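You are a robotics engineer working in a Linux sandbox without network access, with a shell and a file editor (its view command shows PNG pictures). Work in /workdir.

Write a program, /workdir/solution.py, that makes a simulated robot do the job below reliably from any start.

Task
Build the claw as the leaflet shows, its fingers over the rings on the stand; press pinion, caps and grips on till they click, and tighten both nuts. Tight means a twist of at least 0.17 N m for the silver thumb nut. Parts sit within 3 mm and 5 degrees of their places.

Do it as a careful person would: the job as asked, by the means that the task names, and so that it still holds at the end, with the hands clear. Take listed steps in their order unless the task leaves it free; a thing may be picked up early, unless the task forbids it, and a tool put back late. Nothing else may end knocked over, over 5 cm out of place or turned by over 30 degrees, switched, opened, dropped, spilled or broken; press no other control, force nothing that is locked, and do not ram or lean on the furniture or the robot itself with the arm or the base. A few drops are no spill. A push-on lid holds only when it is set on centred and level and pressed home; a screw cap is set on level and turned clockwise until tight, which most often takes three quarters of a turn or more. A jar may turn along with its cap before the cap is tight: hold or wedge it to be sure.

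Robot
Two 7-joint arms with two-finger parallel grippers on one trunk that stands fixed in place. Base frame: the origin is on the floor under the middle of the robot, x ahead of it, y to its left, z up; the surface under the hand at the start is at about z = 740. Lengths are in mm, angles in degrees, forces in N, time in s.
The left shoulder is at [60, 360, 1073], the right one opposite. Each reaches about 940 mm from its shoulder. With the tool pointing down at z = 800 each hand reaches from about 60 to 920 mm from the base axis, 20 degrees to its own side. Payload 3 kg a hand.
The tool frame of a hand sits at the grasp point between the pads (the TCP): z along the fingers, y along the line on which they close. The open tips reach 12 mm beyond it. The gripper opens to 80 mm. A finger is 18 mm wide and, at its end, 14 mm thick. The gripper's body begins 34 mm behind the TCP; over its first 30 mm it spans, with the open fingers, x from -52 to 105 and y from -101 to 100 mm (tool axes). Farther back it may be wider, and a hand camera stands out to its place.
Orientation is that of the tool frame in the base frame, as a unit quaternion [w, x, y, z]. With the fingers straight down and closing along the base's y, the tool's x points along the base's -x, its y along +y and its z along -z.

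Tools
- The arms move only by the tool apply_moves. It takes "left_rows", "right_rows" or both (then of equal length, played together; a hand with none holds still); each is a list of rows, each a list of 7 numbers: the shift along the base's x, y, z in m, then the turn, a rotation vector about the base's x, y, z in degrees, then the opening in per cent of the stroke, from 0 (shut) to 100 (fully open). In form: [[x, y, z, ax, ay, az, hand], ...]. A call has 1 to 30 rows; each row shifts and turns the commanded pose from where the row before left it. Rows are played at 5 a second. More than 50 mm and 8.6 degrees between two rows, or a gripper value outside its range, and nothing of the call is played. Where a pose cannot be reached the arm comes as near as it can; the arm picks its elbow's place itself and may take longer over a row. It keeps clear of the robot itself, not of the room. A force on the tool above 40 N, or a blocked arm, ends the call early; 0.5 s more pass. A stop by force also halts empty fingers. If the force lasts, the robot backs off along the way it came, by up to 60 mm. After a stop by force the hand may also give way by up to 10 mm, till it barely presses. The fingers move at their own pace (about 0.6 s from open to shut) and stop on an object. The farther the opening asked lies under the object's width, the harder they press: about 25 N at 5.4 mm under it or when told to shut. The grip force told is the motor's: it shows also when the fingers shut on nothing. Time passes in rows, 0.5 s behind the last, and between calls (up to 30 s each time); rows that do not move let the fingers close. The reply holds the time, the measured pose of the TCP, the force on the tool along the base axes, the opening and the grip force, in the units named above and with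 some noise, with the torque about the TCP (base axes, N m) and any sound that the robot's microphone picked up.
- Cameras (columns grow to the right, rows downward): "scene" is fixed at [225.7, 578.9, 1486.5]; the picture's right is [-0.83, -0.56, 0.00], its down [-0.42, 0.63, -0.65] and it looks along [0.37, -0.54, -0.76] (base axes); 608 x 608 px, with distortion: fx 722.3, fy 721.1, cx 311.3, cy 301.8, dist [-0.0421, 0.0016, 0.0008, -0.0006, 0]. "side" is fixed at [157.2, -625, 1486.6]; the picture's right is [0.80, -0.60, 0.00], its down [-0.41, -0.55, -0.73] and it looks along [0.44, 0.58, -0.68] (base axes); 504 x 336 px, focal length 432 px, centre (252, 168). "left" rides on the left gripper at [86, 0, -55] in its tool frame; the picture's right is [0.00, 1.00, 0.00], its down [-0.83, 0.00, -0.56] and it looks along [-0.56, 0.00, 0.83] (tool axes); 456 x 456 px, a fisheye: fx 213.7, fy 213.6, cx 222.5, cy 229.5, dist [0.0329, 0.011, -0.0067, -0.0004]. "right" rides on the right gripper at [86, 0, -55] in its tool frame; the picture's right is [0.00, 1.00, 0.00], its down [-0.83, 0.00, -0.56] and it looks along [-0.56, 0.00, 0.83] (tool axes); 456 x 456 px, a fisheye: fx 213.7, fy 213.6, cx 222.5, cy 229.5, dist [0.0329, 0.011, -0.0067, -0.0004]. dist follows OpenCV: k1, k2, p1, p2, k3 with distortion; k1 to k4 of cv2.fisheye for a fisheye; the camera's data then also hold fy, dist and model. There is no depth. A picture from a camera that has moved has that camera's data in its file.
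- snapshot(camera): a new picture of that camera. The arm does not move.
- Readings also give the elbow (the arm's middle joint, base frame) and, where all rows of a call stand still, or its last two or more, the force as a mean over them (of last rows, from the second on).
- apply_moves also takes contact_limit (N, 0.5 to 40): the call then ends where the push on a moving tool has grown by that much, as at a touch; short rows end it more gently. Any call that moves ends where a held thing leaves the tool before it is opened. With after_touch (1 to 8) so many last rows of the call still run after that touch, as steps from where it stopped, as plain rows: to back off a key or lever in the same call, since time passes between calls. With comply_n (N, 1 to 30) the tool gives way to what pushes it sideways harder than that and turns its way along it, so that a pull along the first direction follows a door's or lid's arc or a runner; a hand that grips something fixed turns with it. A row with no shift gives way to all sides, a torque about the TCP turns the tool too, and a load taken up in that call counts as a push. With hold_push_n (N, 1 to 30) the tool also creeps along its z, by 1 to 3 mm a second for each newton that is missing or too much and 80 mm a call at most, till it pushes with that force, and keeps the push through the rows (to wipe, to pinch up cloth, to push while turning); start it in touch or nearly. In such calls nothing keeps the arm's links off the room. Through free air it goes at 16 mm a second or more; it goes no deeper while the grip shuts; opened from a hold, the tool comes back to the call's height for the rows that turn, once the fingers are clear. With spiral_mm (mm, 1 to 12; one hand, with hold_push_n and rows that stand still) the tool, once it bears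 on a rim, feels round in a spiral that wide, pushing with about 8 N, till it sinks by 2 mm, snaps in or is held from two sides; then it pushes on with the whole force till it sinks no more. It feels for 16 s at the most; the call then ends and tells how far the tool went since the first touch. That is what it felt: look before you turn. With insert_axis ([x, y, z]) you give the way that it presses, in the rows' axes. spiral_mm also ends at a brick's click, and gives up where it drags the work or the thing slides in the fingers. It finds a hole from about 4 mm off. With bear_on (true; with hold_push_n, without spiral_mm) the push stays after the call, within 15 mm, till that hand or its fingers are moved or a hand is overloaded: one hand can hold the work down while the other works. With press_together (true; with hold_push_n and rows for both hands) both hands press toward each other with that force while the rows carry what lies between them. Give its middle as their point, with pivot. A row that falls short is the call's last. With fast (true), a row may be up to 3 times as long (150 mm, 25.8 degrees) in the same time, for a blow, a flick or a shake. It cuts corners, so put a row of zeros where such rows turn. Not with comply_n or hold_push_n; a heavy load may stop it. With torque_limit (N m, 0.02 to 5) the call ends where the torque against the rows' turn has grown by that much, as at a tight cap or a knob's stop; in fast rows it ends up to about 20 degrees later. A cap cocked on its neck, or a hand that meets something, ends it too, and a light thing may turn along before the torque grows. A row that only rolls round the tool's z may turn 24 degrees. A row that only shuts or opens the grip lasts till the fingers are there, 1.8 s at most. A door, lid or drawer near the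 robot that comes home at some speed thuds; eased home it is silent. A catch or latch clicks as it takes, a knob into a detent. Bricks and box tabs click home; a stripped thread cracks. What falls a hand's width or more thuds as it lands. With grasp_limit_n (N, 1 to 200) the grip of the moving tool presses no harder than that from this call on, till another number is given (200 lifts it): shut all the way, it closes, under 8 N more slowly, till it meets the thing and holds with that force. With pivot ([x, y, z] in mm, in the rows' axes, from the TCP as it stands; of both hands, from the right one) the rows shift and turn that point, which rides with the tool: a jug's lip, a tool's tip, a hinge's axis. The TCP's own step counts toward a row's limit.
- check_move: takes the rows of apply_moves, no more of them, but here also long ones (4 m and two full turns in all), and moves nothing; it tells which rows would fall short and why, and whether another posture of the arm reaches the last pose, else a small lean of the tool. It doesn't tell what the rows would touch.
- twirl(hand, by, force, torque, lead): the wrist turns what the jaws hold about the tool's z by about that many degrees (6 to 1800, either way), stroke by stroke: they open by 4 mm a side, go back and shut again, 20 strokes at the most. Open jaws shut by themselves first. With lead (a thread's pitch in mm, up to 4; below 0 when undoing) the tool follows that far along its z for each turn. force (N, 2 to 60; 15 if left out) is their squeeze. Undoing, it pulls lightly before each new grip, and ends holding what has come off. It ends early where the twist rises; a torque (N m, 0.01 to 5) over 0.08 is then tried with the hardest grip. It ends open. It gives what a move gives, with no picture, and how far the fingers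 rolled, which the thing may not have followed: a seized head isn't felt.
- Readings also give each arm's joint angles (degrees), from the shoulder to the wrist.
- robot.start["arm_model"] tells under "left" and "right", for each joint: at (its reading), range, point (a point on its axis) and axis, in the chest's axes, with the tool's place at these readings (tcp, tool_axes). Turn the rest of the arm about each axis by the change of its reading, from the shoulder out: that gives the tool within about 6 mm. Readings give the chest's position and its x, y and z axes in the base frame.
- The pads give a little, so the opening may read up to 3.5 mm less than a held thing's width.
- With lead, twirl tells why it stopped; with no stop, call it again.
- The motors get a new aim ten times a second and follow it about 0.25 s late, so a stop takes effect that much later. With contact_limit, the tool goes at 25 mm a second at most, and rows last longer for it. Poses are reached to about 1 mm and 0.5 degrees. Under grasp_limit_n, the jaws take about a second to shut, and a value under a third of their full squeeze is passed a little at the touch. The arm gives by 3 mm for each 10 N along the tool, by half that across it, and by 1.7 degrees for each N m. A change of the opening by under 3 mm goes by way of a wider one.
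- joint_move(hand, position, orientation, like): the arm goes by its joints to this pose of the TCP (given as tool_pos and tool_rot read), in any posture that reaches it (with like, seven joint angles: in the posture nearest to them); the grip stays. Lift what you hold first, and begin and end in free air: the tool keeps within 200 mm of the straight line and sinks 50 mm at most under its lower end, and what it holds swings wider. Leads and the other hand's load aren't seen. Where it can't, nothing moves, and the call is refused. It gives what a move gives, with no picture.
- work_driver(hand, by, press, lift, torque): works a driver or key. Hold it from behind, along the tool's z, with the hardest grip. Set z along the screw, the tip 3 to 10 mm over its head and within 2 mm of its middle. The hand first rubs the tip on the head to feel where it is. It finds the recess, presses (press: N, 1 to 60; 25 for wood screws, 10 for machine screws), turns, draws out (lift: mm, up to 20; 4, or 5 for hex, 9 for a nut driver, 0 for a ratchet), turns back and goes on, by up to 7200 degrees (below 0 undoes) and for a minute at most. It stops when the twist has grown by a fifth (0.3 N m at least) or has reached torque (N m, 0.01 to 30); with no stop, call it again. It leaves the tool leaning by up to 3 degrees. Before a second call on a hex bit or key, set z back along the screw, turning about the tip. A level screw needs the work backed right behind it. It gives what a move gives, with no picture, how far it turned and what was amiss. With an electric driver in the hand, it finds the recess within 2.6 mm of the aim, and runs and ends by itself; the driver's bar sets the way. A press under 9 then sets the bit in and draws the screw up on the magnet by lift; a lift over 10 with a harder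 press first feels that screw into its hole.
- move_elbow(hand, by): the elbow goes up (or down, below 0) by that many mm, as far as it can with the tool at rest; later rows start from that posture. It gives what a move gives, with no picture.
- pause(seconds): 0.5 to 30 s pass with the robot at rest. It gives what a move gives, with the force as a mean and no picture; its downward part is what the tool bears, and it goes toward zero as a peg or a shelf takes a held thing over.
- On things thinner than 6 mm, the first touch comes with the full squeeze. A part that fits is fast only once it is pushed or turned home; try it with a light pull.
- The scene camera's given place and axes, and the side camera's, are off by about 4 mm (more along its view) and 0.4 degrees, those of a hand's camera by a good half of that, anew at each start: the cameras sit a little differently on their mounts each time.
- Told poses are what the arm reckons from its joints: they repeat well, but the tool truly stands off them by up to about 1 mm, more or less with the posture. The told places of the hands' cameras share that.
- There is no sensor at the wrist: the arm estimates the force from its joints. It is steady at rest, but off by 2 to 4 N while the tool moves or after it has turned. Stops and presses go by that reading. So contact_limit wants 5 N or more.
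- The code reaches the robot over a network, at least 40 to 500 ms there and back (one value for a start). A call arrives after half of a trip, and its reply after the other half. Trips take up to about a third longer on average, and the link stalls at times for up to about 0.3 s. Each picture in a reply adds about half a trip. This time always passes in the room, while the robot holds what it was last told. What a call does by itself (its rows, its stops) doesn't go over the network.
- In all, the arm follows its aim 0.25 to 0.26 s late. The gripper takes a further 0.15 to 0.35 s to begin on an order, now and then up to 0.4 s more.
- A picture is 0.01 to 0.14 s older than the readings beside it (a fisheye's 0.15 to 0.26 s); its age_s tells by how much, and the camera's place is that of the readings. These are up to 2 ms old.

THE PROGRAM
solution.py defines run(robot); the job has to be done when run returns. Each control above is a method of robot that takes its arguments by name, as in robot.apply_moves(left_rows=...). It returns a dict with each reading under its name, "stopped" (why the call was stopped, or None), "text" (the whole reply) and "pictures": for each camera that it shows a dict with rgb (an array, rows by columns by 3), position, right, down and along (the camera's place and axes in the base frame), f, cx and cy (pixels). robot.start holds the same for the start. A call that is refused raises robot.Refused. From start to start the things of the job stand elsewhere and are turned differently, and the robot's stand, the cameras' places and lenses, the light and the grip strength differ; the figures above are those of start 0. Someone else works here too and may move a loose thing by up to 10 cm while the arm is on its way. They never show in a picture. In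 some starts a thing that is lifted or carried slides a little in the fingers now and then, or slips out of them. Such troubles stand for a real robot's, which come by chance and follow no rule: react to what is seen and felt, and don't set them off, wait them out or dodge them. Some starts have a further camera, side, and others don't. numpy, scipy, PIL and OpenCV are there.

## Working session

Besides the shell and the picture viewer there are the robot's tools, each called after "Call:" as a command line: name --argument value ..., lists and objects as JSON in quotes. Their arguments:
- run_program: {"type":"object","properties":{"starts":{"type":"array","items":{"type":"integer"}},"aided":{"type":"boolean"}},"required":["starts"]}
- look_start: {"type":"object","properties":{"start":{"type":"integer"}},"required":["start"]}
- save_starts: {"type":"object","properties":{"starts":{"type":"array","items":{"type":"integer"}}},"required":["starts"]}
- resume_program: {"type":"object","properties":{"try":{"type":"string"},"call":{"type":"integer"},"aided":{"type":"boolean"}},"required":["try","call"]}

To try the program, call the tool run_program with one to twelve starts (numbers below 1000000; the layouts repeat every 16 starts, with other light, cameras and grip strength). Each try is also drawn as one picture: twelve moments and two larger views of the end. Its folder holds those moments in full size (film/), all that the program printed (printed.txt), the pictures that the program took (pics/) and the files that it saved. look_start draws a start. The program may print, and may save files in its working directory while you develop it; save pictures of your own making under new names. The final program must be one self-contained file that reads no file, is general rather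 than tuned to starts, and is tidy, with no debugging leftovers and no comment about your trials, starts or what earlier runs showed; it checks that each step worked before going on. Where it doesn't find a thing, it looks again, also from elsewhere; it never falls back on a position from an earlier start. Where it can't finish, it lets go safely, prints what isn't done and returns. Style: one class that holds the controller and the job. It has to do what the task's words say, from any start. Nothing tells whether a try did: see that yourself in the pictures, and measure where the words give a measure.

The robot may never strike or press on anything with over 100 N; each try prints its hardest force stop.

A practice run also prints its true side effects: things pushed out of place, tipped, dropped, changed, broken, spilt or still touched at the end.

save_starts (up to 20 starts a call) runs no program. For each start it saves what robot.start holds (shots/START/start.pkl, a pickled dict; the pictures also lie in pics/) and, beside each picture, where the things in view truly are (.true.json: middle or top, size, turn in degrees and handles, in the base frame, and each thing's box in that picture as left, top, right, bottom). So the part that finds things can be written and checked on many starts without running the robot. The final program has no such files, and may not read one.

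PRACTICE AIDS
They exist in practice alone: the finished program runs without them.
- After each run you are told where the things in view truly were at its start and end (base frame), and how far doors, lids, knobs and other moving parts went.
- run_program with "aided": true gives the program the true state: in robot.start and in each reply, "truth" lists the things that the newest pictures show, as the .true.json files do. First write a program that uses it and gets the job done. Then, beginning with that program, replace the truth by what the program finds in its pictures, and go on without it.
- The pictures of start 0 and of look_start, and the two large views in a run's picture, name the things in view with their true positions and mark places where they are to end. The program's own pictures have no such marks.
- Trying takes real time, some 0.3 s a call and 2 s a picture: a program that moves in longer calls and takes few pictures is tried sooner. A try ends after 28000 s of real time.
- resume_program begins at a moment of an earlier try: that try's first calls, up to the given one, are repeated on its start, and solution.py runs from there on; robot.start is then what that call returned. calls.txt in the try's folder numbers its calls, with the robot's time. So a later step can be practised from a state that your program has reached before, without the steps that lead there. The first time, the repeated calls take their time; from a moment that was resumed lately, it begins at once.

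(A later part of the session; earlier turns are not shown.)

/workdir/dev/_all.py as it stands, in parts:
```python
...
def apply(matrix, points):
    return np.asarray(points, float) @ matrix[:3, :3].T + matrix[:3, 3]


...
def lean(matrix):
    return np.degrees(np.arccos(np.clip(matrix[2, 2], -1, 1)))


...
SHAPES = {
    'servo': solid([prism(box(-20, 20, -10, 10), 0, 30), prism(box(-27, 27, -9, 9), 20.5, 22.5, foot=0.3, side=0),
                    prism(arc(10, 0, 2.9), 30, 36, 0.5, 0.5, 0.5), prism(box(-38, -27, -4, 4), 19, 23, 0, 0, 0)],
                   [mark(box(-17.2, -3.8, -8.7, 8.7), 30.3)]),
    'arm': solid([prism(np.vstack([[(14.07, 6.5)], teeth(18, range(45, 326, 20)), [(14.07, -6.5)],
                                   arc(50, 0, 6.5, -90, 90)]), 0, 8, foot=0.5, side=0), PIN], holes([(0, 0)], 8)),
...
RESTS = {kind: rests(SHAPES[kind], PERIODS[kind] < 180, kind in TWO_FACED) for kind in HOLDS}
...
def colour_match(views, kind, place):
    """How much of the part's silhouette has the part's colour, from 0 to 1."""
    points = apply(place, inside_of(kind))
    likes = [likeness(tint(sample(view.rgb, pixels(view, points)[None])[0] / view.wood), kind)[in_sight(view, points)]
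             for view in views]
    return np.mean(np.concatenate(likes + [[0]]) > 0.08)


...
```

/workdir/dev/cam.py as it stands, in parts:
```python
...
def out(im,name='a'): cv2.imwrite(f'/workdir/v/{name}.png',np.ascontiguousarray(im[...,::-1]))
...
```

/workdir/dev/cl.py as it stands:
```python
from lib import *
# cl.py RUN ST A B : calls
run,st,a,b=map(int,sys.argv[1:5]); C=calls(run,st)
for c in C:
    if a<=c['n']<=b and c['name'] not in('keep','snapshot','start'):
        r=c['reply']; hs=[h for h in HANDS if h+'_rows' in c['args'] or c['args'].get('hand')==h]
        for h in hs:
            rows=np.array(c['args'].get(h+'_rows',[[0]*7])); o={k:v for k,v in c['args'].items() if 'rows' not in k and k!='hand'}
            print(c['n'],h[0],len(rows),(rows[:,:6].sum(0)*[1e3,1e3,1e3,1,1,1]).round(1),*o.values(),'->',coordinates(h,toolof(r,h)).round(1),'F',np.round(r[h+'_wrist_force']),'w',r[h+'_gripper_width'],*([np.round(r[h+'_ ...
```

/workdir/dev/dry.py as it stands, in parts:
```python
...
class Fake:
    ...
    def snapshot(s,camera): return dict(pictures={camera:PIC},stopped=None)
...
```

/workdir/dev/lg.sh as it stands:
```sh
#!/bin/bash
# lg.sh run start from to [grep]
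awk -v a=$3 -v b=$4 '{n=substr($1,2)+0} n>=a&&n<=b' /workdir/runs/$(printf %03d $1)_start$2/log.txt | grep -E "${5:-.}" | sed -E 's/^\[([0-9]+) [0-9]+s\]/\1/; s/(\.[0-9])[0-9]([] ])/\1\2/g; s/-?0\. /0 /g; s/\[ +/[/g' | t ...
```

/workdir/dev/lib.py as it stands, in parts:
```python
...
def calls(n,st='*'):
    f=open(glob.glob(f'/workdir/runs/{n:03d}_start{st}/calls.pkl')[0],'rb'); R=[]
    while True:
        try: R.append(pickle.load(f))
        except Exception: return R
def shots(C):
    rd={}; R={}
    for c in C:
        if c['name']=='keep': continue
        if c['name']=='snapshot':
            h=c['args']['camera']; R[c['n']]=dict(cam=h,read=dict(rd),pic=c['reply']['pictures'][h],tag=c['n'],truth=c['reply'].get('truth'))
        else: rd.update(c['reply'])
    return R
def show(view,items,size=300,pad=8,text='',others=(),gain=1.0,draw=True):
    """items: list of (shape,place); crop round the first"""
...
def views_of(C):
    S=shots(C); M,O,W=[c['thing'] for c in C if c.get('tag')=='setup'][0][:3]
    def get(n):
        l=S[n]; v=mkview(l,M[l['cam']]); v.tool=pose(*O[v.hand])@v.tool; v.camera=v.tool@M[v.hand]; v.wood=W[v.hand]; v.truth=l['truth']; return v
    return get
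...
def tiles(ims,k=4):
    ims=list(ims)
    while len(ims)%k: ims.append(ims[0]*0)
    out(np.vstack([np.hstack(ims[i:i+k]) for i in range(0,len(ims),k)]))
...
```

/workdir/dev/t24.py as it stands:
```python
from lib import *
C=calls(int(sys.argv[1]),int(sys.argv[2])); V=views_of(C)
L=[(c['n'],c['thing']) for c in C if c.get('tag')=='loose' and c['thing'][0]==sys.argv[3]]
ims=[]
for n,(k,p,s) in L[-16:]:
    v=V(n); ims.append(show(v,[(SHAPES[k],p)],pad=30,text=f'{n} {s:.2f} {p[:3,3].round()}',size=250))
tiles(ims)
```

```bash
cd /workdir; cd dev; python t24.py 27 110 cap; cat lib.py | head -70
```

```text
import glob,pickle,json,sys,time,os
sys.path.insert(0,'/workdir/dev')
open('/workdir/dev/_all.py','w').write(''.join(open(_f).read() for _f in sorted(glob.glob('/workdir/src/*.py'))))
exec(compile(open('/workdir/dev/_all.py').read(),'/workdir/dev/_all.py','exec'))
from cam import grid,out,getlog
np.set_printoptions(suppress=True,linewidth=220,precision=2)
NOM=MOUNT
def note(*a): print(*[round(float(x), 2) if isinstance(x, (float, np.floating)) else x for x in a])
def keep(*a): pass
def toolof(rd,h):
    T=np.eye(4); T[:3,:3]=Rotation.from_quat(rd[h+'_tool_rot'],scalar_first=True).as_matrix(); T[:3,3]=rd[h+'_tool_pos']; return T
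def mkview(l,mount=NOM):
    h=l['cam']; rd=l['read']; T=toolof(rd,h)
    rgb=l['pic']['rgb'].astype(np.float32)
    return SimpleNamespace(rgb=rgb,lens=l['pic'],tool=T,camera=T@mount,width=rd[h+'_gripper_width'],hand=h,grain=grain(rgb,0.02),tag=l['tag'])
def calls(n,st='*'):
    f=open(glob.glob(f'/workdir/runs/{n:03d}_start{st}/calls.pkl')[0],'rb'); R=[]
    while True:
        try: R.append(pickle.load(f))
        except Exception: return R
def shots(C):
    rd={}; R={}
    for c in C:
        if c['name']=='keep': continue
        if c['name']=='snapshot':
            h=c['args']['camera']; R[c['n']]=dict(cam=h,read=dict(rd),pic=c['reply']['pictures'][h],tag=c['n'],truth=c['reply'].get('truth'))
        else: rd.update(c['reply'])
    return R
def show(view,items,size=300,pad=8,text='',others=(),gain=1.0,draw=True):
    """items: list of (shape,place); crop round the first"""
    S=[outline(view,s,p,others) for s,p in items]
    at=pixels(view,apply(items[0][1],items[0][0].points)); at=np.clip(at,0,456); lo,hi=at.min(0),at.max(0); c=(lo+hi)/2; w=max(hi-lo)+2*pad; k=size/w
    M=np.array([[-k,0,size/2+k*c[0]],[0,-k,size/2+k*c[1]]]); im=np.clip(cv2.warpAffine(view.rgb,M,(size,size),flags=cv2.INTER_CUBIC)*gain,0,255).astype(np.uint8)
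    if draw:
      for s in S:
        for p in s.at@M[:,:2].T+M[:,2]: cv2.circle(im,tuple(np.round(p*16).astype(int)),12,(0,255,0),-1,cv2.LINE_AA,4)
    cv2.putText(im,text,(2,12),0,0.42,(255,0,255)); return im
TK={'blue servo':'servo','geared arm':'arm','straight link':'link','left claw finger':'left finger','right claw finger':'right finger','short brass spacer':'spacer','claw cover':'cover','red pinion':'pinion','push-on cap':'cap','rubber grip':'grip','silver thumb nut':'nut','claw body':'stand'}
TC={'servo':(-5.5,0),'arm':(18.3,0),'link':(25,0),'left finger':(49.5,-13.45),'right finger':(49.5,13.45),'stand':(45,0)}
def truepose(t):
    k=TK[t['name']]; c=TC.get(k,(0,0)); return k,pose(*t['centre'][:2],t['foot_top_z'][0]+(48 if k=='stand' else 0),t['yaw']+90)@pose(-c[0],-c[1])
def truth(st): return [truepose(t) for t in json.load(open(f'/workdir/shots/{st%16}/pics/000_scene.true.json'))['things']]
def views_of(C):
    S=shots(C); M,O,W=[c['thing'] for c in C if c.get('tag')=='setup'][0][:3]
    def get(n):
        l=S[n]; v=mkview(l,M[l['cam']]); v.tool=pose(*O[v.hand])@v.tool; v.camera=v.tool@M[v.hand]; v.wood=W[v.hand]; v.truth=l['truth']; return v
    return get
def starts_of(n): return sorted(int(d.split('start')[1]) for d in glob.glob(f'/workdir/runs/{n:03d}_start*'))
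def tiles(ims,k=4):
    ims=list(ims)
    while len(ims)%k: ims.append(ims[0]*0)
    out(np.vstack([np.hstack(ims[i:i+k]) for i in range(0,len(ims),k)]))
def frame(place,r=40): return (solid([prism(box(-r,r,-r,r),0,1,0.01,0,0)],step=400),place)
```

View /workdir/v/a.png

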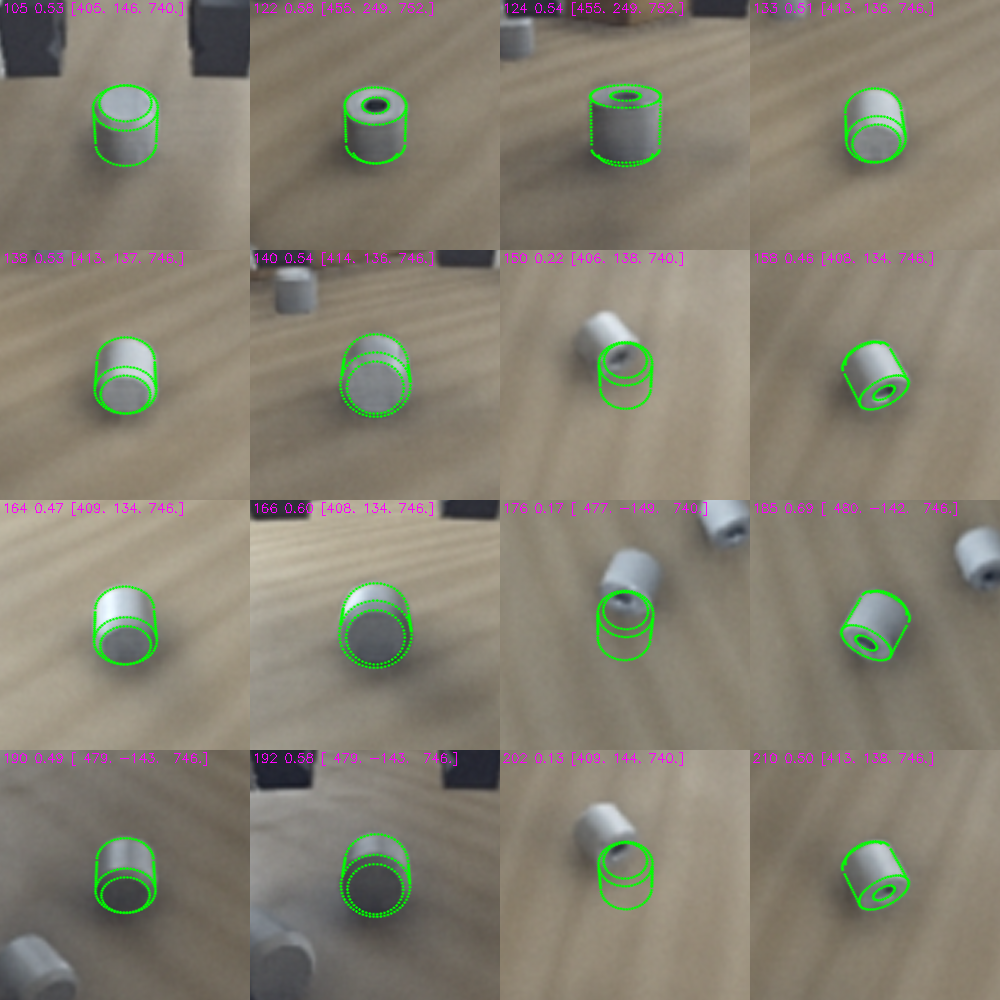

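```bash
cd /workdir/dev; ./lg.sh 27 110 120 212 "pick|put|shut"; python cl.py 27 110 139 150 j;  python cl.py 27 110 78 88 j; python cl.py 27 46 84 94 j; python cl.py 27 30 80 89 j; ./lg.sh 27 26 172 212 "pick|put|shut|loose"; ./lg.sh 27 46 147 186 "pick|put|shut|loose"
```

```text
120 pick cap left cost 228.2 at [455. 249. 752.] grasp [0 0 -6.5] tool [-24. -18. -54.] open 10 -13
126 shut [0.0 -0.0 0.5 0.3 0.2 -0.1] w 11.7
129 put down [409. 141. 754.] lean 102.5 above -0.15
131 pick cap left cost 55.4 at [409. 141. 746.] grasp [-11.9 0 7. ] tool [-21. -21. -45.] open 10 -13
136 pick cap left cost 55.8 at [413. 136. 746.] grasp [-11.9 0 7. ] tool [-20 -22. -42.] open 10 -13
142 shut [-0.3 0.0 -0.6 -0.3 0.1 -0.0] w 11.7
145 put down [406. 144. 746.] lean 12.5 above 0.55
147 pick cap left cost 2.0 at [405. 145. 740.] grasp [0 0 14.5] tool [0 0 -81.] open 10 10
156 pick cap left cost 2.1 at [411. 129. 740.] grasp [0 0 14.5] tool [0 0 -72.] open 10 10
159 pick cap right cost 56.1 at [408. 134. 746.] grasp [-11.9 0 7. ] tool [22. 20 133.] open 10 -13
168 shut [0.5 0.5 0.4 -0.4 0.0 0.0] w 11.7
171 put down [471. -144. 746.] lean 12.5 above 0.19
173 pick cap right cost 3.2 at [470 -145. 740.] grasp [0 0 14.5] tool [0 0 69.] open 10 10
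183 pick cap right cost 3.2 at [483. -137. 740.] grasp [0 0 14.5] tool [0 0 72.] open 10 10
186 pick cap left cost 58.1 at [480 -142. 746.] grasp [-9.5 0 7. ] tool [-18. 17. -133.] open 10 -13
194 shut [0.1 -0.2 -0.1 0.2 0.0 0 ] w 11.9
198 put down [406. 144. 746.] lean 17.5 above 0.15
200 pick cap left cost 2.0 at [405. 145. 740.] grasp [0 0 14.5] tool [0 0 -81.] open 10 10
208 pick cap left cost 2.0 at [414. 131. 740.] grasp [0 0 14.5] tool [0 0 -72.] open 10 10
212 pick link left cost 13.0 at [753. 191. 740.] grasp [25. 0 14.7] tool [-10 -1. -84.] open 6 -63
139 l 6 [ -0.1  -0.3 -42.7   0.1  -0.1  -0.4] -> [408.1 141.  781.2 -19.8 -22.4 -42.1] F [-0.  0.  1.] w 22.5 [  46.   20.  -10.  143.  157.   14. -160.]  
141 l 7 [  0.5  -0.2 -22.8  -0.3   0.2  -0.2] 14 -> [408.6 140.9 757.8 -20.1 -22.1 -42. ] F [0. 0. 0.] w 22.5 [  47.   24.  -11.  142.  157.   17. -160.]  
142 l 2 [0. 0. 0. 0. 0. 0.] 200 -> [408.6 140.7 757.7 -20.5 -22.1 -42.4] F [ 1. -0. -0.] w 11.7 [  47.   24.  -11.  142.  157.   17. -160.]  
143 l 4 [ 0.  0. 25.  0.  0. -0.] -> [408.7 141.1 782.6 -20.5 -22.1 -42.4] F [-1.  1. -1.] w 11.7 [  46.   19.  -10.  144.  155.   14. -159.]  
144 l 19 [ 3.9 -3.7 12.8 53.9 56.  -1.9] -> [412.5 137.2 794.8  33.7  33.8 -44.7] F [ 0. -0. -2.] w 11.7 [ 90.  56. -56. 114.  31.  86. -36.]  
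145 l 10 [  0.1   0.2 -39.4  -0.3  -0.1  -0.2] 14 -> [412.9 137.  756.   33.6  33.1 -45.2] F [1. 1. 0.] w 11.7 [ 88.  60. -53. 113.  34.  82. -36.]  
146 l 2 [0. 0. 0. 0. 0. 0.] 200 -> [412.9 137.1 756.   33.6  33.1 -45.2] F [1. 1. 0.] w 22.7 [ 88.  60. -53. 113.  34.  82. -36.]  
147 l 9 [ 0.  0. 45. -0. -0.  0.] -> [412.2 137.  801.   33.6  33.1 -45.2] F [ 1.  0. -1.] w 22.7 [ 91.  56. -57. 115.  31.  85. -36.]  
148 l 1 [0. 0. 0. 0. 0. 0.] 300 -> [413.2 137.7 800.7  33.7  33.1 -45.2] F [ 2.  1. -1.] w 22.7 [ 52.  34. -17. 117.   1.  77. -12.]  
149 l 16 [ -8.2   7.3  18.8 -43.5 -23.1 -31.9] -> [403.9 144.6 820.1   0.1   0.2 -81. ] F [0. 1. 2.] w 22.7 [ 47.   9. -13. 154.   7.  17. -54.]  
79 r 7 [  1.3   0.  -22.6   0.1   0.   -0. ] 14 -> [ 510.  -138.4  757.2   -7.4  -29.1  -14.4] F [ 2.  2. -1.] w 22.9 [ 80.  49. -54. 139. -50. -16. 109.]  
80 r 2 [0. 0. 0. 0. 0. 0.] 200 -> [ 510.  -138.4  757.2   -7.5  -29.1  -14.4] F [ 2.  1. -0.] w 11.9 [ 80.  49. -54. 139. -50. -16. 109.]  
81 r 4 [ 0.  0. 25.  0.  0.  0.] -> [ 510.  -138.7  782.2   -7.5  -29.1  -14.4] F [ 0.  0. -2.] w 11.9 [ 81.  43. -55. 140. -52. -12. 107.]  
82 r 1 [0. 0. 0. 0. 0. 0.] 300 -> [ 510.3 -138.4  782.6   -7.5  -29.1  -14.4] F [ 0.  1. -1.] w 11.9 [ 80.  41. -52. 143. -32. -12.  89.]  
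83 r 21 [  6.7  10.5  12.4 -24.3  81.7  41.8] -> [ 517.6 -127.9  794.4  -33.8   33.5   45. ] F [-2.  1. -1.] w 11.9 [ 45.  48. -16.  93.  -0.  87. -16.]  
84 r 10 [ -0.6  -0.  -39.4   0.2   0.1  -0.1] 14 -> [ 516.6 -127.3  755.5  -33.4   33.7   45.3] F [-2.  1. -2.] w 11.9 [ 44.  52. -15.  91.   0.  84. -16.]  
85 r 2 [0. 0. 0. 0. 0. 0.] 200 -> [ 516.7 -127.4  755.5  -33.4   33.7   45.3] F [-2. -0. -2.] w 22.9 [ 44.  52. -15.  91.   0.  84. -16.]  
86 r 9 [ 0.  0. 45.  0. -0. -0.] -> [ 516.6 -127.8  800.5  -33.3   33.8   45.2] F [-2.  1. -1.] w 22.9 [ 44.  46. -15.  94.  -1.  87. -16.]  
87 r 15 [ -7.1  -7.6  18.6  39.9 -27.3  21.2] -> [ 509.9 -135.2  818.7    0.1   -0.1   68.9] F [-1. -0.  1.] w 22.9 [ 38.  20. -10. 136.   8.  24. -48.]  
85 r 7 [ -0.4   0.7 -22.2   0.   -0.2  -0.5] 14 -> [ 458.  -146.1  758.6   -8.1  -29.2  -15.5] F [-0.  0.  0.] w 22.8 [ 78.  40. -31. 150.  30. -18.  40.]  
86 r 2 [0. 0. 0. 0. 0. 0.] 200 -> [ 458.  -146.1  758.7   -8.1  -29.2  -15.5] F [-1.  0.  0.] w 11.8 [ 78.  40. -31. 150.  30. -18.  40.]  
87 r 4 [ 0.  0. 25.  0.  0. -0.] -> [ 457.8 -145.4  783.4   -8.1  -29.2  -15.5] F [-1.  0.  0.] w 11.8 [ 83.  36. -36. 152.  32. -15.  38.]  
88 r 1 [0. 0. 0. 0. 0. 0.] 300 -> [ 457.9 -145.6  783.4   -8.1  -29.2  -15.5] F [-1.  0.  0.] w 11.8 [ 83.  36. -36. 152.  32. -15.  38.]  
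89 r 21 [  9.9   8.   12.6 -23.8  82.4  42.5] -> [ 467.4 -137.8  796.7  -33.6   33.6   44.8] F [-4.  2. -1.] w 11.8 [ 70.  49. -42. 105.  17.  84. -28.]  
90 r 11 [  0.4   0.2 -40.7   0.1   0.1   0.1] 14 -> [ 467.5 -137.5  756.1  -33.7   33.4   45. ] F [3. 1. 0.] w 11.8 [ 69.  54. -39. 104.  19.  81. -28.]  
91 r 2 [0. 0. 0. 0. 0. 0.] 200 -> [ 467.5 -137.5  756.1  -33.7   33.4   45. ] F [3. 1. 0.] w 22.4 [ 69.  54. -39. 104.  19.  81. -28.]  
92 r 9 [ 0.  0. 45.  0. -0.  0.] -> [ 467.3 -138.   800.9  -33.7   33.4   45. ] F [3. 0. 0.] w 22.4 [ 71.  49. -42. 106.  17.  84. -28.]  
93 r 1 [0. 0. 0. 0. 0. 0.] 300 -> [ 467.6 -137.8  801.2  -33.7   33.4   44.8] F [ 2. -0.  0.] w 22.4 [ 40.  39.  -8. 106.  -5.  82. -10.]  
94 r 15 [ -7.7  -7.6  18.9  40.4 -26.7  21.5] -> [ 460.  -145.2  819.8   -0.1   -0.1   69.2] F [-2. -0.  0.] w 22.4 [ 32.  14.  -3. 146.   2.  20. -42.]  
80 r 7 [  0.8  -0.2 -21.6   0.1  -0.1  -0.8] 14 -> [ 510.5 -133.9  758.3   -7.5  -28.8  -15.5] F [-1. -1. -0.] w 22.6 [ 79.  46. -50. 140. -38. -14.  99.]  
81 r 2 [0. 0. 0. 0. 0. 0.] 200 -> [ 510.5 -133.9  758.3   -7.5  -28.8  -15.5] F [-1. -1.  0.] w 12.0 [ 79.  46. -50. 140. -38. -14.  99.]  
82 r 4 [ 0.  0. 25.  0.  0.  0.] -> [ 510.3 -134.3  783.3   -7.5  -28.8  -15.5] F [-1. -0. -0.] w 12.0 [ 80.  41. -52. 142. -39. -11.  97.]  
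83 r 1 [0. 0. 0. 0. 0. 0.] 300 -> [ 510.4 -134.3  783.2   -7.5  -28.8  -15.5] F [-1. -0.  1.] w 12.0 [ 80.  41. -52. 142. -39. -11.  97.]  
84 r 21 [  7.8   7.5  12.  -24.1  81.8  42.8] -> [ 517.8 -126.4  795.2  -33.2   33.5   44.9] F [-2. -4. -0.] w 12.0 [ 43.  47. -14.  93.  -1.  87. -16.]  
85 r 10 [  0.4  -0.4 -40.   -0.3   0.2   0.1] 14 -> [ 517.6 -126.6  755.7  -33.9   33.1   45.3] F [ 0. -0.  1.] w 12.0 [ 43.  52. -14.  91.  -1.  84. -15.]  
86 r 2 [0. 0. 0. 0. 0. 0.] 200 -> [ 517.7 -126.5  755.8  -33.9   33.1   45.3] F [ 0. -0.  1.] w 22.9 [ 43.  52. -14.  91.  -1.  84. -15.]  
87 r 9 [ 0.  0. 45.  0. -0. -0.] -> [ 517.2 -127.1  800.2  -33.9   33.3   45.2] F [-1.  0. -1.] w 22.9 [ 43.  46. -14.  93.  -2.  87. -15.]  
88 r 15 [ -7.2  -7.9  19.1  40.4 -26.6  21.2] -> [ 510.3 -134.1  819.5   -0.     0.3   69.1] F [-0.  1. -0.] w 22.9 [ 36.  20.  -8. 136.   7.  25. -48.]  
181 pick cap right cost 106.2 at [500 -97. 746.] grasp [-12. 2.1 7. ] tool [13. 2. 30.] open 10 -13
183 loose [0 0.2 -0.1 -3.2 0 0 ] 0.6 0.54
185 loose [0 -0.4 11.8 0 -179.9 -3.0] 0.7 0.5
186 pick cap left cost 109.7 at [490 -104. 746.] grasp [12. 2.1 7. ] tool [8. 10 -150.] open 6 -13
189 loose [0.0 -0.6 1.4 -0.4 0 0 ] 0.5 0.23
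191 loose [0 -0.1 -0.4 0.5 0 0 ] 0.4 0.06
193 shut [-0.2 -0.0 0.0 0.1 0.4 0.2] w 11.9
196 put down [423. 18. 744.] lean 35.1 above -0.42
198 pick cap left cost 2.3 at [420 20 740.] grasp [0 0 14.5] tool [0 0 -92.] open 10 10
200 loose [4.8 1.5 0 0 0 0 ] 0.5 0.5
201 pick cap left cost 2.3 at [425. 18. 740.] grasp [0 0 14.5] tool [0 0 -92.] open 10 10
203 loose [-0.1 -0.1 0 0 0 0 ] 0.5 0.49
205 loose [0.1 0.0 0 0 0 0 ] 0.4 0.43
207 shut [-0.2 -0.0 0.3 0.0 0.4 0.3] w 11.9
210 put down [420 20 740.] lean 0.0 above 0.1
212 pick left finger left cost 18.3 at [891. 224. 744.] grasp [50 -9.4 13.3] tool [0 0 -196.] open 10 10
156 pick cap right cost 53.9 at [405. -121. 746.] grasp [-11.9 0 7. ] tool [26. 15. 120.] open 10 -13
158 loose [0 0.4 13.2 0 179.9 2.5] 0.5 0.16
159 pick cap left cost 58.2 at [412. -132. 746.] grasp [9.5 0 7. ] tool [-22. -12. -61.] open 10 -13
162 loose [0 0.8 1.9 0.5 0 0 ] 0.5 0.29
164 loose [0 -0.1 0.0 -0.7 0 0 ] 0.4 0.17
166 shut [-0.5 0.0 0.4 0.1 -0.0 0.0] w 11.8
169 put down [462. -145. 745.] lean 17.5 above -0.19
171 pick cap right cost 3.2 at [460 -145. 740.] grasp [0 0 14.5] tool [0 0 72.] open 10 10
174 loose [5.2 -1.6 0 0 0 0 ] 0.5 0.57
175 pick cap right cost 3.2 at [465. -147. 740.] grasp [0 0 14.5] tool [0 0 72.] open 10 10
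177 loose [-0.0 -0.3 0 0 0 0 ] 0.6 0.59
179 loose [0.2 0.4 0 0 0 0 ] 0.5 0.58
181 shut [-0.0 0.4 0.4 0.0 -0.0 -0.0] w 11.8
184 put down [460 -145. 740.] lean 0.0 above 0.1
186 pick nut right cost 3.0 at [582. -153. 744.] grasp [0 0 16.5] tool [0 0 12.] open 10 10
```

```bash
cd /workdir; sed -n 138,150p runs/027_start110/calls.txt | cut -c1-150; cd dev; cat > mk_replay.py <<'E'
# mk_replay.py RUN ST A B HAND: solution.py replays these calls with a picture after each
from lib import *
run,st,a,b=map(int,sys.argv[1:5]); C=calls(run,st)
L=[(c['name'],json.loads(json.dumps(c['args']))) for c in C if a<=c['n']<=b and c['name'] not in('keep','snapshot','start')]
open('/workdir/solution.py','w').write(f'''L={L!r}
def run(robot):
    robot.snapshot(camera={sys.argv[5]!r})
    for name,args in L:
        r=getattr(robot,name)(**args); robot.snapshot(camera={sys.argv[5]!r})
''')
E
python mk_replay.py 27 110 143 149 left
```

```text
138 368.8 s snapshot
139 371.6 s apply_moves
140 371.9 s snapshot
141 374.9 s apply_moves
142 376.4 s apply_moves
143 378.0 s apply_moves
144 384.9 s apply_moves
145 387.7 s apply_moves
146 389.2 s apply_moves
147 391.8 s apply_moves
148 395.2 s move_elbow
149 399.2 s apply_moves
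150 399.5 s snapshot
```

Call:
resume_program --try "027_start110" --call 142

```text
start 110: the program ran to its end; ended at 400 s after 15 calls; force stops 0; side effects: none; picture: runs/028_start110/film.png
truly, at the start (base frame, mm): claw body middle [673.0, 90.0, 775.0], turned -90.0 degrees; blue servo middle [454.0, -2.0, 758.0], turned -9.0 degrees; geared arm middle [481.0, 308.0, 752.0], turned 111.0 degrees; straight link middle [755.0, 475.0, 752.0], turned 174.0 degrees; left claw finger middle [617.0, 262.0, 755.0], turned -6.0 degrees; short brass spacer middle [823.0, 67.0, 745.0], turned -58.0 degrees; geared arm middle [523.0, 405.0, 752.0], turned 30.0 degrees; straight link middle [729.0, 189.0, 752.0], turned 96.0 degrees; right claw finger middle [731.0, 273.0, 755.0], turned -90.0 degrees; short brass spacer middle [588.0, -50.0, 749.0], turned -127.0 degrees; claw cover middle [722.0, -184.0, 754.0], turned -90.0 degrees; red pinion middle [624.0, -320.0, 748.0], turned -151.0 degrees; push-on cap middle [527.0, 210.0, 746.0], turned 25.0 degrees; push-on cap middle [478.0, 112.0, 746.0], turned -24.0 degrees; rubber grip middle [712.0, -112.0, 753.0], turned -137.0 degrees; silver thumb nut middle [583.0, -153.0, 750.0], turned 8.0 degrees
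truly, at the end (base frame, mm): claw body middle [634.0, 91.0, 775.0], turned -90.0 degrees; blue servo middle [454.0, -2.0, 758.0], turned -9.0 degrees; geared arm middle [481.0, 308.0, 752.0], turned 111.0 degrees; straight link middle [755.0, 475.0, 752.0], turned 174.0 degrees; left claw finger middle [617.0, 262.0, 755.0], turned -6.0 degrees; geared arm middle [523.0, 405.0, 752.0], turned 30.0 degrees; straight link middle [729.0, 189.0, 752.0], turned 96.0 degrees; right claw finger middle [731.0, 273.0, 755.0], turned -90.0 degrees; short brass spacer middle [588.0, -50.0, 749.0], turned -127.0 degrees; claw cover middle [722.0, -184.0, 754.0], turned -90.0 degrees; red pinion middle [624.0, -320.0, 748.0], turned -151.0 degrees; push-on cap middle [527.0, 210.0, 746.0], turned 25.0 degrees; push-on cap middle [478.0, 112.0, 746.0], turned -24.0 degrees; rubber grip middle [712.0, -112.0, 753.0], turned -137.0 degrees; silver thumb nut middle [583.0, -153.0, 750.0], turned 8.0 degrees; push-on cap middle [413.0, 138.0, 746.0], turned -137.0 degrees
```

```bash
cd /workdir/dev; ls ../runs/028_start110/pics | grep png; cat > pz.py <<'E'
# pz.py RUN ST [x0 y0 size]: zoom on the jaws in all the program's pictures
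import sys,glob,cv2,numpy as np
from cam import out
run,st=sys.argv[1:3]; x,y,s=map(int,sys.argv[3:6]) if len(sys.argv)>3 else (160,90,130); ims=[]
for f in sorted(glob.glob(f'/workdir/runs/{int(run):03d}_start{st}/pics/*.png'))[-12:]:
    im=cv2.imread(f)[...,::-1]
    if im.shape[0]!=456: continue
    im=cv2.resize(im[y:y+s,x:x+s],(260,260),interpolation=cv2.INTER_CUBIC); cv2.putText(im,f.split('/')[-1],(2,14),0,0.5,(255,0,255)); ims.append(im)
while len(ims)%4: ims.append(ims[0]*0)
out(np.vstack([np.hstack(ims[i:i+4]) for i in range(0,len(ims),4)]))
E
python pz.py 28 110
```

```text
175_left.png
177_left.png
179_left.png
182_left.png
184_left.png
186_left.png
188_left.png
190_left.png
```

View /workdir/v/a.png

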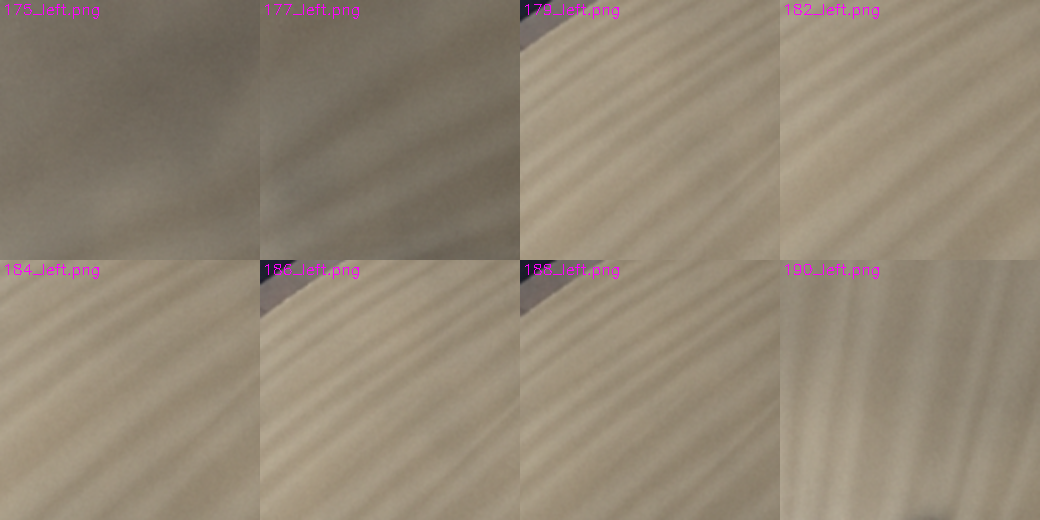

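```bash
cd /workdir/dev; sed -i 's/(160,90,130)/(175,245,100)/' pz.py; python pz.py 28 110
```

```text
(no output)
```

View /workdir/v/a.png

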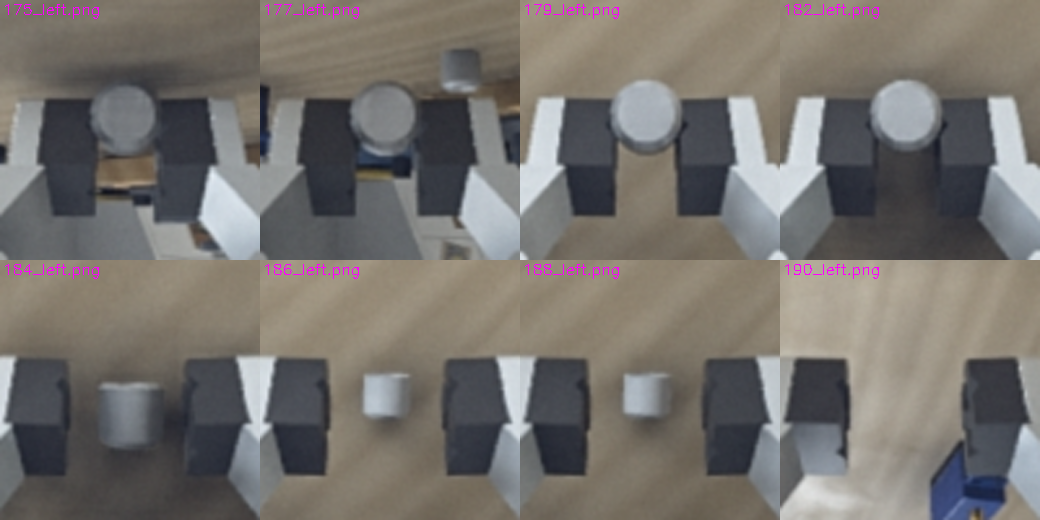

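```bash
cd /workdir/dev; ./lg.sh 27 30 161 305 "pick|put|shut|loose|found|stock|SETB|reloc"; echo; ./lg.sh 27 46 195 320 "pick|put|shut|loose|found|stock|SETB|reloc"; echo; ./lg.sh 27 78 124 260 "pick|put|shut|loose|found|stock|SETB|reloc"; python - <<'E'
from lib import *
for k in RESTS: print(k,[(round(float(lean(r))),round(float(apply(r,SHAPES[k].centre)[2]),1)) for r in RESTS[k]])
C=calls(27,30)
for c in C:
    if c['n']==247 and c['name']!='keep': print(c['reply']['text'][:900])
E
ls ../runs/027_start30/film | head -20
```

```text
161 SETBACK DROP nut
161 SETBACK dropped
170 stock {'nut': 1} (740.0,)
170 found nut [495. 63. 755.] 0.4 0.3 lean 86.59
170 relocate inf
170 pick nut right cost 53.6 at [496. 72. 755.] grasp [-2.9 -9.3 9.3] tool [4. -7. 83.] open 10 -24
172 loose [1.6 2.1 -0.9 -5.1 0.3 -3.0] 0.4 0.23
174 loose [-0.8 -0.2 0.1 3.6 2.9 21.0] 0.5 0.31
184 stock {} (740.0,)
184 SETBACK the jaws met something beside the nut
184 relocate inf
184 pick nut right cost 88.3 at [496. 72. 753.] grasp [-7.1 -9.6 8.8] tool [4. -7. 80.] open 10 -24
186 loose [0.1 -0.5 0.1 -3.3 -1.1 -0.1 ] 0.4 0.29
188 loose [1.3 0.8 -0.4 3.0 -4.6 -17.8 ] 0.4 0.29
189 SETBACK stopped in row 6 (right hand): the force on the tool passed its limit at 40 N (the readings are from after the stop); the commanded pose i
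209 stock {'nut': 1} (740.0,)
216 stock {'nut': 1} (752.0, 787.0, 795.0, 802.0)
245 stock {'nut': 1} (740.0,)
245 found nut [349. -551. 748.] 0.2 0.2 lean 0.0
245 pick nut right cost 2.3 at [348. -551. 740.] grasp [0 0 16.5] tool [0 0 12.] open 10 10
247 SETBACK stopped in row 15 (right hand): the force on the tool passed its limit at 47 N (the readings are from after the stop); the commanded pose 
266 stock {'nut': 1} (740.0,)
275 stock {'nut': 1} (752.0, 787.0, 795.0, 802.0)
304 stock {'nut': 1} (740.0,)
304 SETBACK none

195 SETBACK DROP nut
195 SETBACK dropped
204 stock {'nut': 1, 'right finger': 1} (740.0,)
223 stock {'nut': 1} (740.0,)
230 stock {'nut': 1} (752.0, 787.0, 795.0, 802.0)
258 stock {'nut': 1} (740.0,)
258 found nut [383. -155. 752.] 0.3 0.2 lean 102.04
258 relocate inf
258 pick nut right cost 58.3 at [390 -150 754.] grasp [-3.3 -7.5 7. ] tool [11. -17. 33.] open 10 -24
261 loose [0.8 0.8 1.4 10.5 -3.3 -11.7] 0.3 0.14
261 SETBACK the nut lies otherwise than it seemed
281 stock {'nut': 1} (740.0,)
289 stock {'nut': 1} (752.0, 787.0, 795.0, 802.0)
318 stock {'nut': 1} (740.0,)
318 found nut [857. -240 750.] 0.2 0.2 lean 36.68
318 relocate inf
318 SETBACK the jaws find no good hold on the nut

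124 SETBACK DROP nut
124 SETBACK dropped
134 stock {'nut': 1} (740.0,)
153 stock {'nut': 1} (740.0,)
161 stock {'nut': 1} (752.0, 787.0, 795.0, 802.0)
190 stock {'nut': 1} (740.0,)
190 found nut [546. -147. 752.] 0.4 0.2 lean 100.81
190 relocate inf
190 pick nut right cost 63.2 at [553. -151. 754.] grasp [-5.5 8.8 6.8] tool [-9. -18. -27.] open 10 -24
193 loose [0.8 -1.6 1.5 -11.5 -4.9 5.6] 0.4 0.24
193 SETBACK the nut lies otherwise than it seemed
214 stock {'nut': 1} (740.0,)
223 stock {'nut': 1} (752.0, 787.0, 795.0, 802.0)
252 stock {'nut': 1} (740.0,)
252 found nut [1039. 206. 750.] 0.2 0.1 lean 33.47
252 relocate inf
252 SETBACK the jaws find no good hold on the nut
servo [(0, 15.7), (90, 10.0), (90, 10.0), (168, 18.2)]
arm [(0, 4.3), (167, 11.0), (90, 16.3), (90, 16.3), (105, 16.7), (105, 16.7)]
link [(0, 4.6), (90, 6.5), (90, 6.5), (164, 12.3), (161, 12.3), (158, 12.4)]
cover [(0, 2.5)]
left finger [(0, 4.4), (90, 9.0), (90, 9.2), (130, 9.2), (168, 11.6)]
right finger [(0, 4.4), (90, 8.9), (130, 9.2), (90, 9.2), (168, 11.5), (147, 13.2)]
pinion [(0, 6.5), (180, 9.2), (121, 10.5)]
spacer [(0, 5.0), (90, 6.0)]
nut [(0, 8.3), (180, 4.7), (37, 9.6), (90, 11.6)]
cap [(0, 5.7), (180, 6.2), (90, 6.5)]
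grip [(0, 9.3), (90, 8.5), (180, 9.6)]
time: 627.9
left_tool_pos: [480.3, 399.7, 1000.2]
left_tool_rot: [0.0, 0.002, 1.0, 0.001]
left_wrist_force: [-0.4, -0.1, -0.2]
left_torque: [-0.03, -0.26, -0.18]
left_gripper_width: 80.1
left_gripper_force: 0.1
left_joint angles: [-23.7, -16.9, 18.4, 147.4, 6.9, 48.9, -10.8]
left_elbow: [55.0, 329.2, 1397.9]
right_tool_pos: [454.5, -389.0, 883.0]
right_tool_rot: [0.004, -0.089, 0.996, -0.001]
right_wrist_force: [1.3, 5.8, -0.7]
right_torque: [-0.33, 0.21, -0.42]
right_gripper_width: 33.8
right_gripper_force: 0.0
right_joint angles: [6.1, -4.4, -10.6, 157.5, -2.1, 26.3, -12.8]
right_elbow: [118.2, -369.1, 1394.0]
right joints allow a turn about the tool's z of: [130.0, -200.0]
chest position: [0.2, -0.1, 1072.9]
chest axes: [[1.0, -0.0001, 0.0], [0.0001, 1.0, -0.0001], [0.0, 0.0001, 1.0]]
stops so far: 2, the hardest at 47 N
stopped in row 15 (right hand): the force on the tool passed its
00_0s.png
01_30s.png
02_60s.png
03_135s.png
04_176s.png
05_221s.png
06_277s.png
07_364s.png
08_486s.png
09_672s.png
10_839s.png
11_1010s.png
```

```bash
cd /workdir/dev; cat > t45.py <<'E'
from lib import *
ims=[]
for st,extra in ((30,[166,168,170]),(46,[200,202,204]),(78,[130,132,134])):
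    C=calls(27,st); V=views_of(C); S=shots(C)
    L=[(c['n'],c['thing']) for c in C if c.get('tag')=='loose' and c['thing'][0]=='nut' and lean(c['thing'][1])>20]
    for n,(k,p,s) in L[:2]:
        v=V(n); ims+= [show(v,[(SHAPES[k],p)],pad=12,text=f'{st} {n} {s:.2f} {lean(p):.0f} c{colour_match([v],k,p):.2f}',size=220,draw=d) for d in (0,1)]
    for n in [m for m in S if extra[0]-3<=m<=extra[-1]][-2:]:
        v=V(n); ims.append(show(v,[(SHAPES[k],p)],pad=12,text=f'{st} {n} c{colour_match([v],k,p):.2f}',size=220,draw=0))
tiles(ims,5)
E
python t45.py
```

```text
(no output)
```

View /workdir/v/a.png

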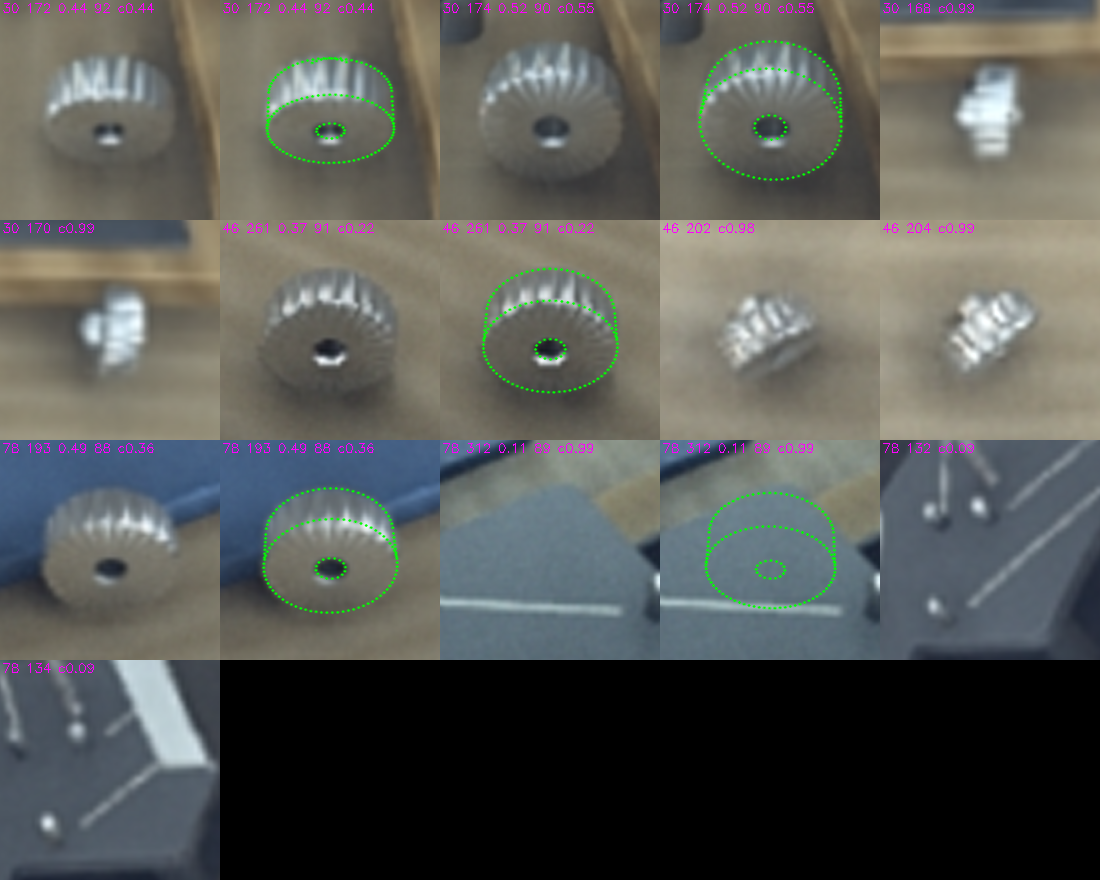

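```bash
cd /workdir/dev; ./lg.sh 27 94 92 169 "pick|put|shut|loose|found|SETB"; echo; ./lg.sh 27 94 244 384 "pick|put|shut|loose|found|SETB"; echo; ./lg.sh 27 106 84 138 "pick|put|shut|loose|found|SETB"; python - <<'E'
from lib import *
ims=[]
for st,kind,m in ((94,'right finger',[2,3,5,7,8,9]),(94,'grip',[2,3,5]),(106,'link',[3,4,5])):
    C=calls(27,st); V=views_of(C)
    L=[(c['n'],c['thing']) for c in C if c.get('tag')=='loose' and c['thing'][0]==kind]
    for i in m:
        n,(k,p,s)=L[i]; ims.append(show(V(n),[(SHAPES[k],p)],pad=15,text=f'{st} {n} {s:.2f} {lean(p):.0f}',size=260))
tiles(ims)
E
```

```text
92 SETBACK DROP right finger
92 SETBACK dropped
101 found right finger [393. 170 749.] 0.7 0.5 lean 129.81
101 pick right finger right cost 257.5 at [351. 137. 750.] grasp [97.6 34.5 10 ] tool [22. 20 133.] open 3.6 -6
104 loose [1.0 0.0 -0.1 0.0 -0.1 0.1] 0.7 0.31
106 loose [0.0 -0.0 -0.0 0.0 -0.2 0.2] 0.6 0.23
115 SETBACK the jaws met something beside the right finger
115 pick right finger right cost 272.5 at [352. 138. 751.] grasp [97.6 34.5 10 ] tool [22. 20 132.] open 3.6 -6
117 loose [2.7 -0.7 -1.4 -0.0 0.0 -0.0] 0.3 0.29
119 loose [1.0 -0.0 -0.2 0.1 -0.5 0.4] 0.2 0.19
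127 found right finger [391. 174. 749.] 0.7 0.6 lean 90.0
127 SETBACK the jaws met something beside the right finger
127 pick right finger left cost 108.7 at [358. 133. 747.] grasp [96.2 41.5 16.5] tool [25. 37. -34.] open 10 -6
130 loose [-0.5 -0.1 0.3 -0.0 0.0 0 ] 0.8 0.64
132 loose [0.1 0.0 0.0 0.0 -0.1 0 ] 0.7 0.61
134 shut [-0.3 0.0 -0.6 0.2 0.2 0.3] w 0.0
134 SETBACK the jaws did not shut on the right finger
136 pick right finger left cost 123.7 at [358. 133. 747.] grasp [96.2 41.5 16.5] tool [25. 37. -34.] open 10 -6
138 loose [2.4 0.4 1.9 -0.6 3.2 0 ] 0.6 0.5
140 loose [-2.2 -0.4 0.3 -0.0 0.0 0 ] 0.6 0.49
142 shut [0.2 0.0 0.6 0.0 -0.1 -0.0] w 0.0
142 SETBACK the jaws did not shut on the right finger
144 pick right finger left cost 138.7 at [360 131. 747.] grasp [96.2 41.5 16.5] tool [23. 39. -31.] open 10 -6
146 loose [-6.9 -1.3 -3.8 0.1 -0.7 0 ] 0.2 0.16
152 found right finger [384. 162. 749.] 0.6 0.5 lean 90.0
152 SETBACK the right finger is not where it was seen
152 pick right finger left cost 108.8 at [357. 117. 747.] grasp [96.2 41.5 16.5] tool [20 40 -26.] open 10 -6
154 loose [0.5 0.1 0.1 0.0 -0.1 0 ] 0.7 0.61
156 loose [-0.1 -0.0 0.1 0.0 -0.0 0 ] 0.7 0.61
158 shut [-0.3 0.1 0.1 0.0 0.0 -0.1] w 0.0
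158 SETBACK the jaws did not shut on the right finger
160 pick right finger left cost 123.8 at [357. 117. 747.] grasp [96.2 41.5 16.5] tool [20 40 -27.] open 10 -6
162 loose [-6.3 -1.1 2. 0 -0.0 0 ] 0.0 0.02
168 found right finger [389. 154. 749.] 0.6 0.5 lean 90.0
168 SETBACK the right finger is not where it was seen
169 SETBACK GIVEUP right finger
169 pick nut right cost 2.9 at [583. -153. 744.] grasp [0 0 16.5] tool [0 0 12.] open 10 10

244 SETBACK DROP grip
244 SETBACK dropped
253 found grip [349. -129. 748.] 0.6 0.4 lean 90.0
253 pick grip right cost 50.7 at [359. -129. 748.] grasp [-8.9 0 11.8] tool [0 -30 -0.] open 10 -17
256 loose [1.4 -1.3 -0.8 -0.9 -2.7 18.3] 0.7 0.57
258 loose [-0.1 0.6 0.1 0.3 -0.3 -0.3] 0.7 0.56
270 SETBACK the jaws met something beside the grip
273 pick grip right cost 59.1 at [359. -128. 747.] grasp [-5.5 15.7 12.4] tool [0 -30 0.] open 36.5 -17
275 loose [0.4 -0.9 0.0 -0.4 -0.0 -0.0] 0.7 0.57
277 loose [-0.7 0.3 0.1 -0.1 0.4 -36.5] 0.7 0.58
289 found cap [477. 112. 746.] 0.6 0.3 lean 180.0
289 SETBACK the jaws met something beside the grip
348 pick grip left cost 3.3 at [349. -128. 740.] grasp [0 0 16.7] tool [0 0 -108.] open 10 10
351 loose [-7.7 0 8.4 -0.2 90 0.2] 0.6 0.47
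351 SETBACK the grip lies otherwise than it seemed
352 pick grip right cost 57.2 at [341. -128. 748.] grasp [-12.4 0 11.8] tool [0 30 180.] open 10 -17
356 loose [0 -0.1 0.5 0.1 0 0 ] 0.7 0.48
358 loose [0.2 0.2 -1.7 0.3 2.1 18.4] 0.7 0.41
368 SETBACK the jaws met something beside the grip
368 pick grip right cost 70.3 at [340 -128. 748.] grasp [-5.4 15.8 11.5] tool [0 30 180.] open 36.5 -17
370 loose [-0.3 -0.0 2.1 -1.2 -1.9 -18.4] 0.7 0.49
372 loose [0.3 -0.2 -1.9 0.8 2.3 18.4] 0.6 0.4
375 shut [-0.0 0.6 0.2 0.0 0.2 0.1] w 15.6
378 put down [472. -194. 742.] lean 14.6 above 0.2
380 pick grip left cost 5.6 at [470 -195. 740.] grasp [0 0 16.7] tool [0 0 -95.] open 10 10
384 loose [-1.7 1.4 18.9 0 180 0 ] 0.8 0.73
384 SETBACK the grip lies otherwise than it seemed

84 SETBACK DROP link
84 SETBACK dropped
93 found link [430 -1. 747.] 0.5 0.4 lean 82.23
93 pick link left cost 39.3 at [410 -19. 747.] grasp [26.8 -10.2 6. ] tool [-25. -17. -56.] open 13.5 -63
96 loose [1.2 -0.3 -1.6 -8.1 2.0 1.6] 0.6 0.49
98 loose [0.1 0.1 0.4 0.8 0.8 -0.6] 0.6 0.48
107 SETBACK the jaws met something beside the link
107 pick link left cost 69.5 at [412. -20 747.] grasp [24.8 -11.4 4.7] tool [-26. -15. -59.] open 10 -63
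109 loose [-0.2 -0.5 0.6 -1.1 0.4 1.8] 0.6 0.48
111 loose [0.2 0.4 -0.7 0.8 -0.7 -1.8] 0.6 0.5
113 shut [0.1 0.8 -0.5 -0.1 0.6 -0.2] w 61.7
117 put down [448. 136. 749.] lean 12.1 above 0.25
119 pick link left cost 3.6 at [448. 136. 740.] grasp [36. 0 13.3] tool [0 0 31.] open 10 10
121 loose [-1.1 2.9 0 0 0 1.5] 0.2 0.16
127 SETBACK the link is not where it was seen
127 pick link left cost 3.8 at [444. 138. 740.] grasp [36. 0 13.3] tool [0 0 50.] open 10 10
129 loose [0.2 0.0 0 0 0 0.1 ] 0.7 0.69
131 loose [0.1 0.2 0 0 0 -0.3] 0.6 0.68
133 shut [0.4 0.6 -0.2 -0.1 -0.2 0.2] w 12.2
136 put down [447. 137. 740.] lean 0.0 above -0.1
138 SETBACK OK link
138 pick left finger left cost 18.1 at [891. 225. 744.] grasp [50 -9.4 13.3] tool [0 0 -196.] open 10 10
```

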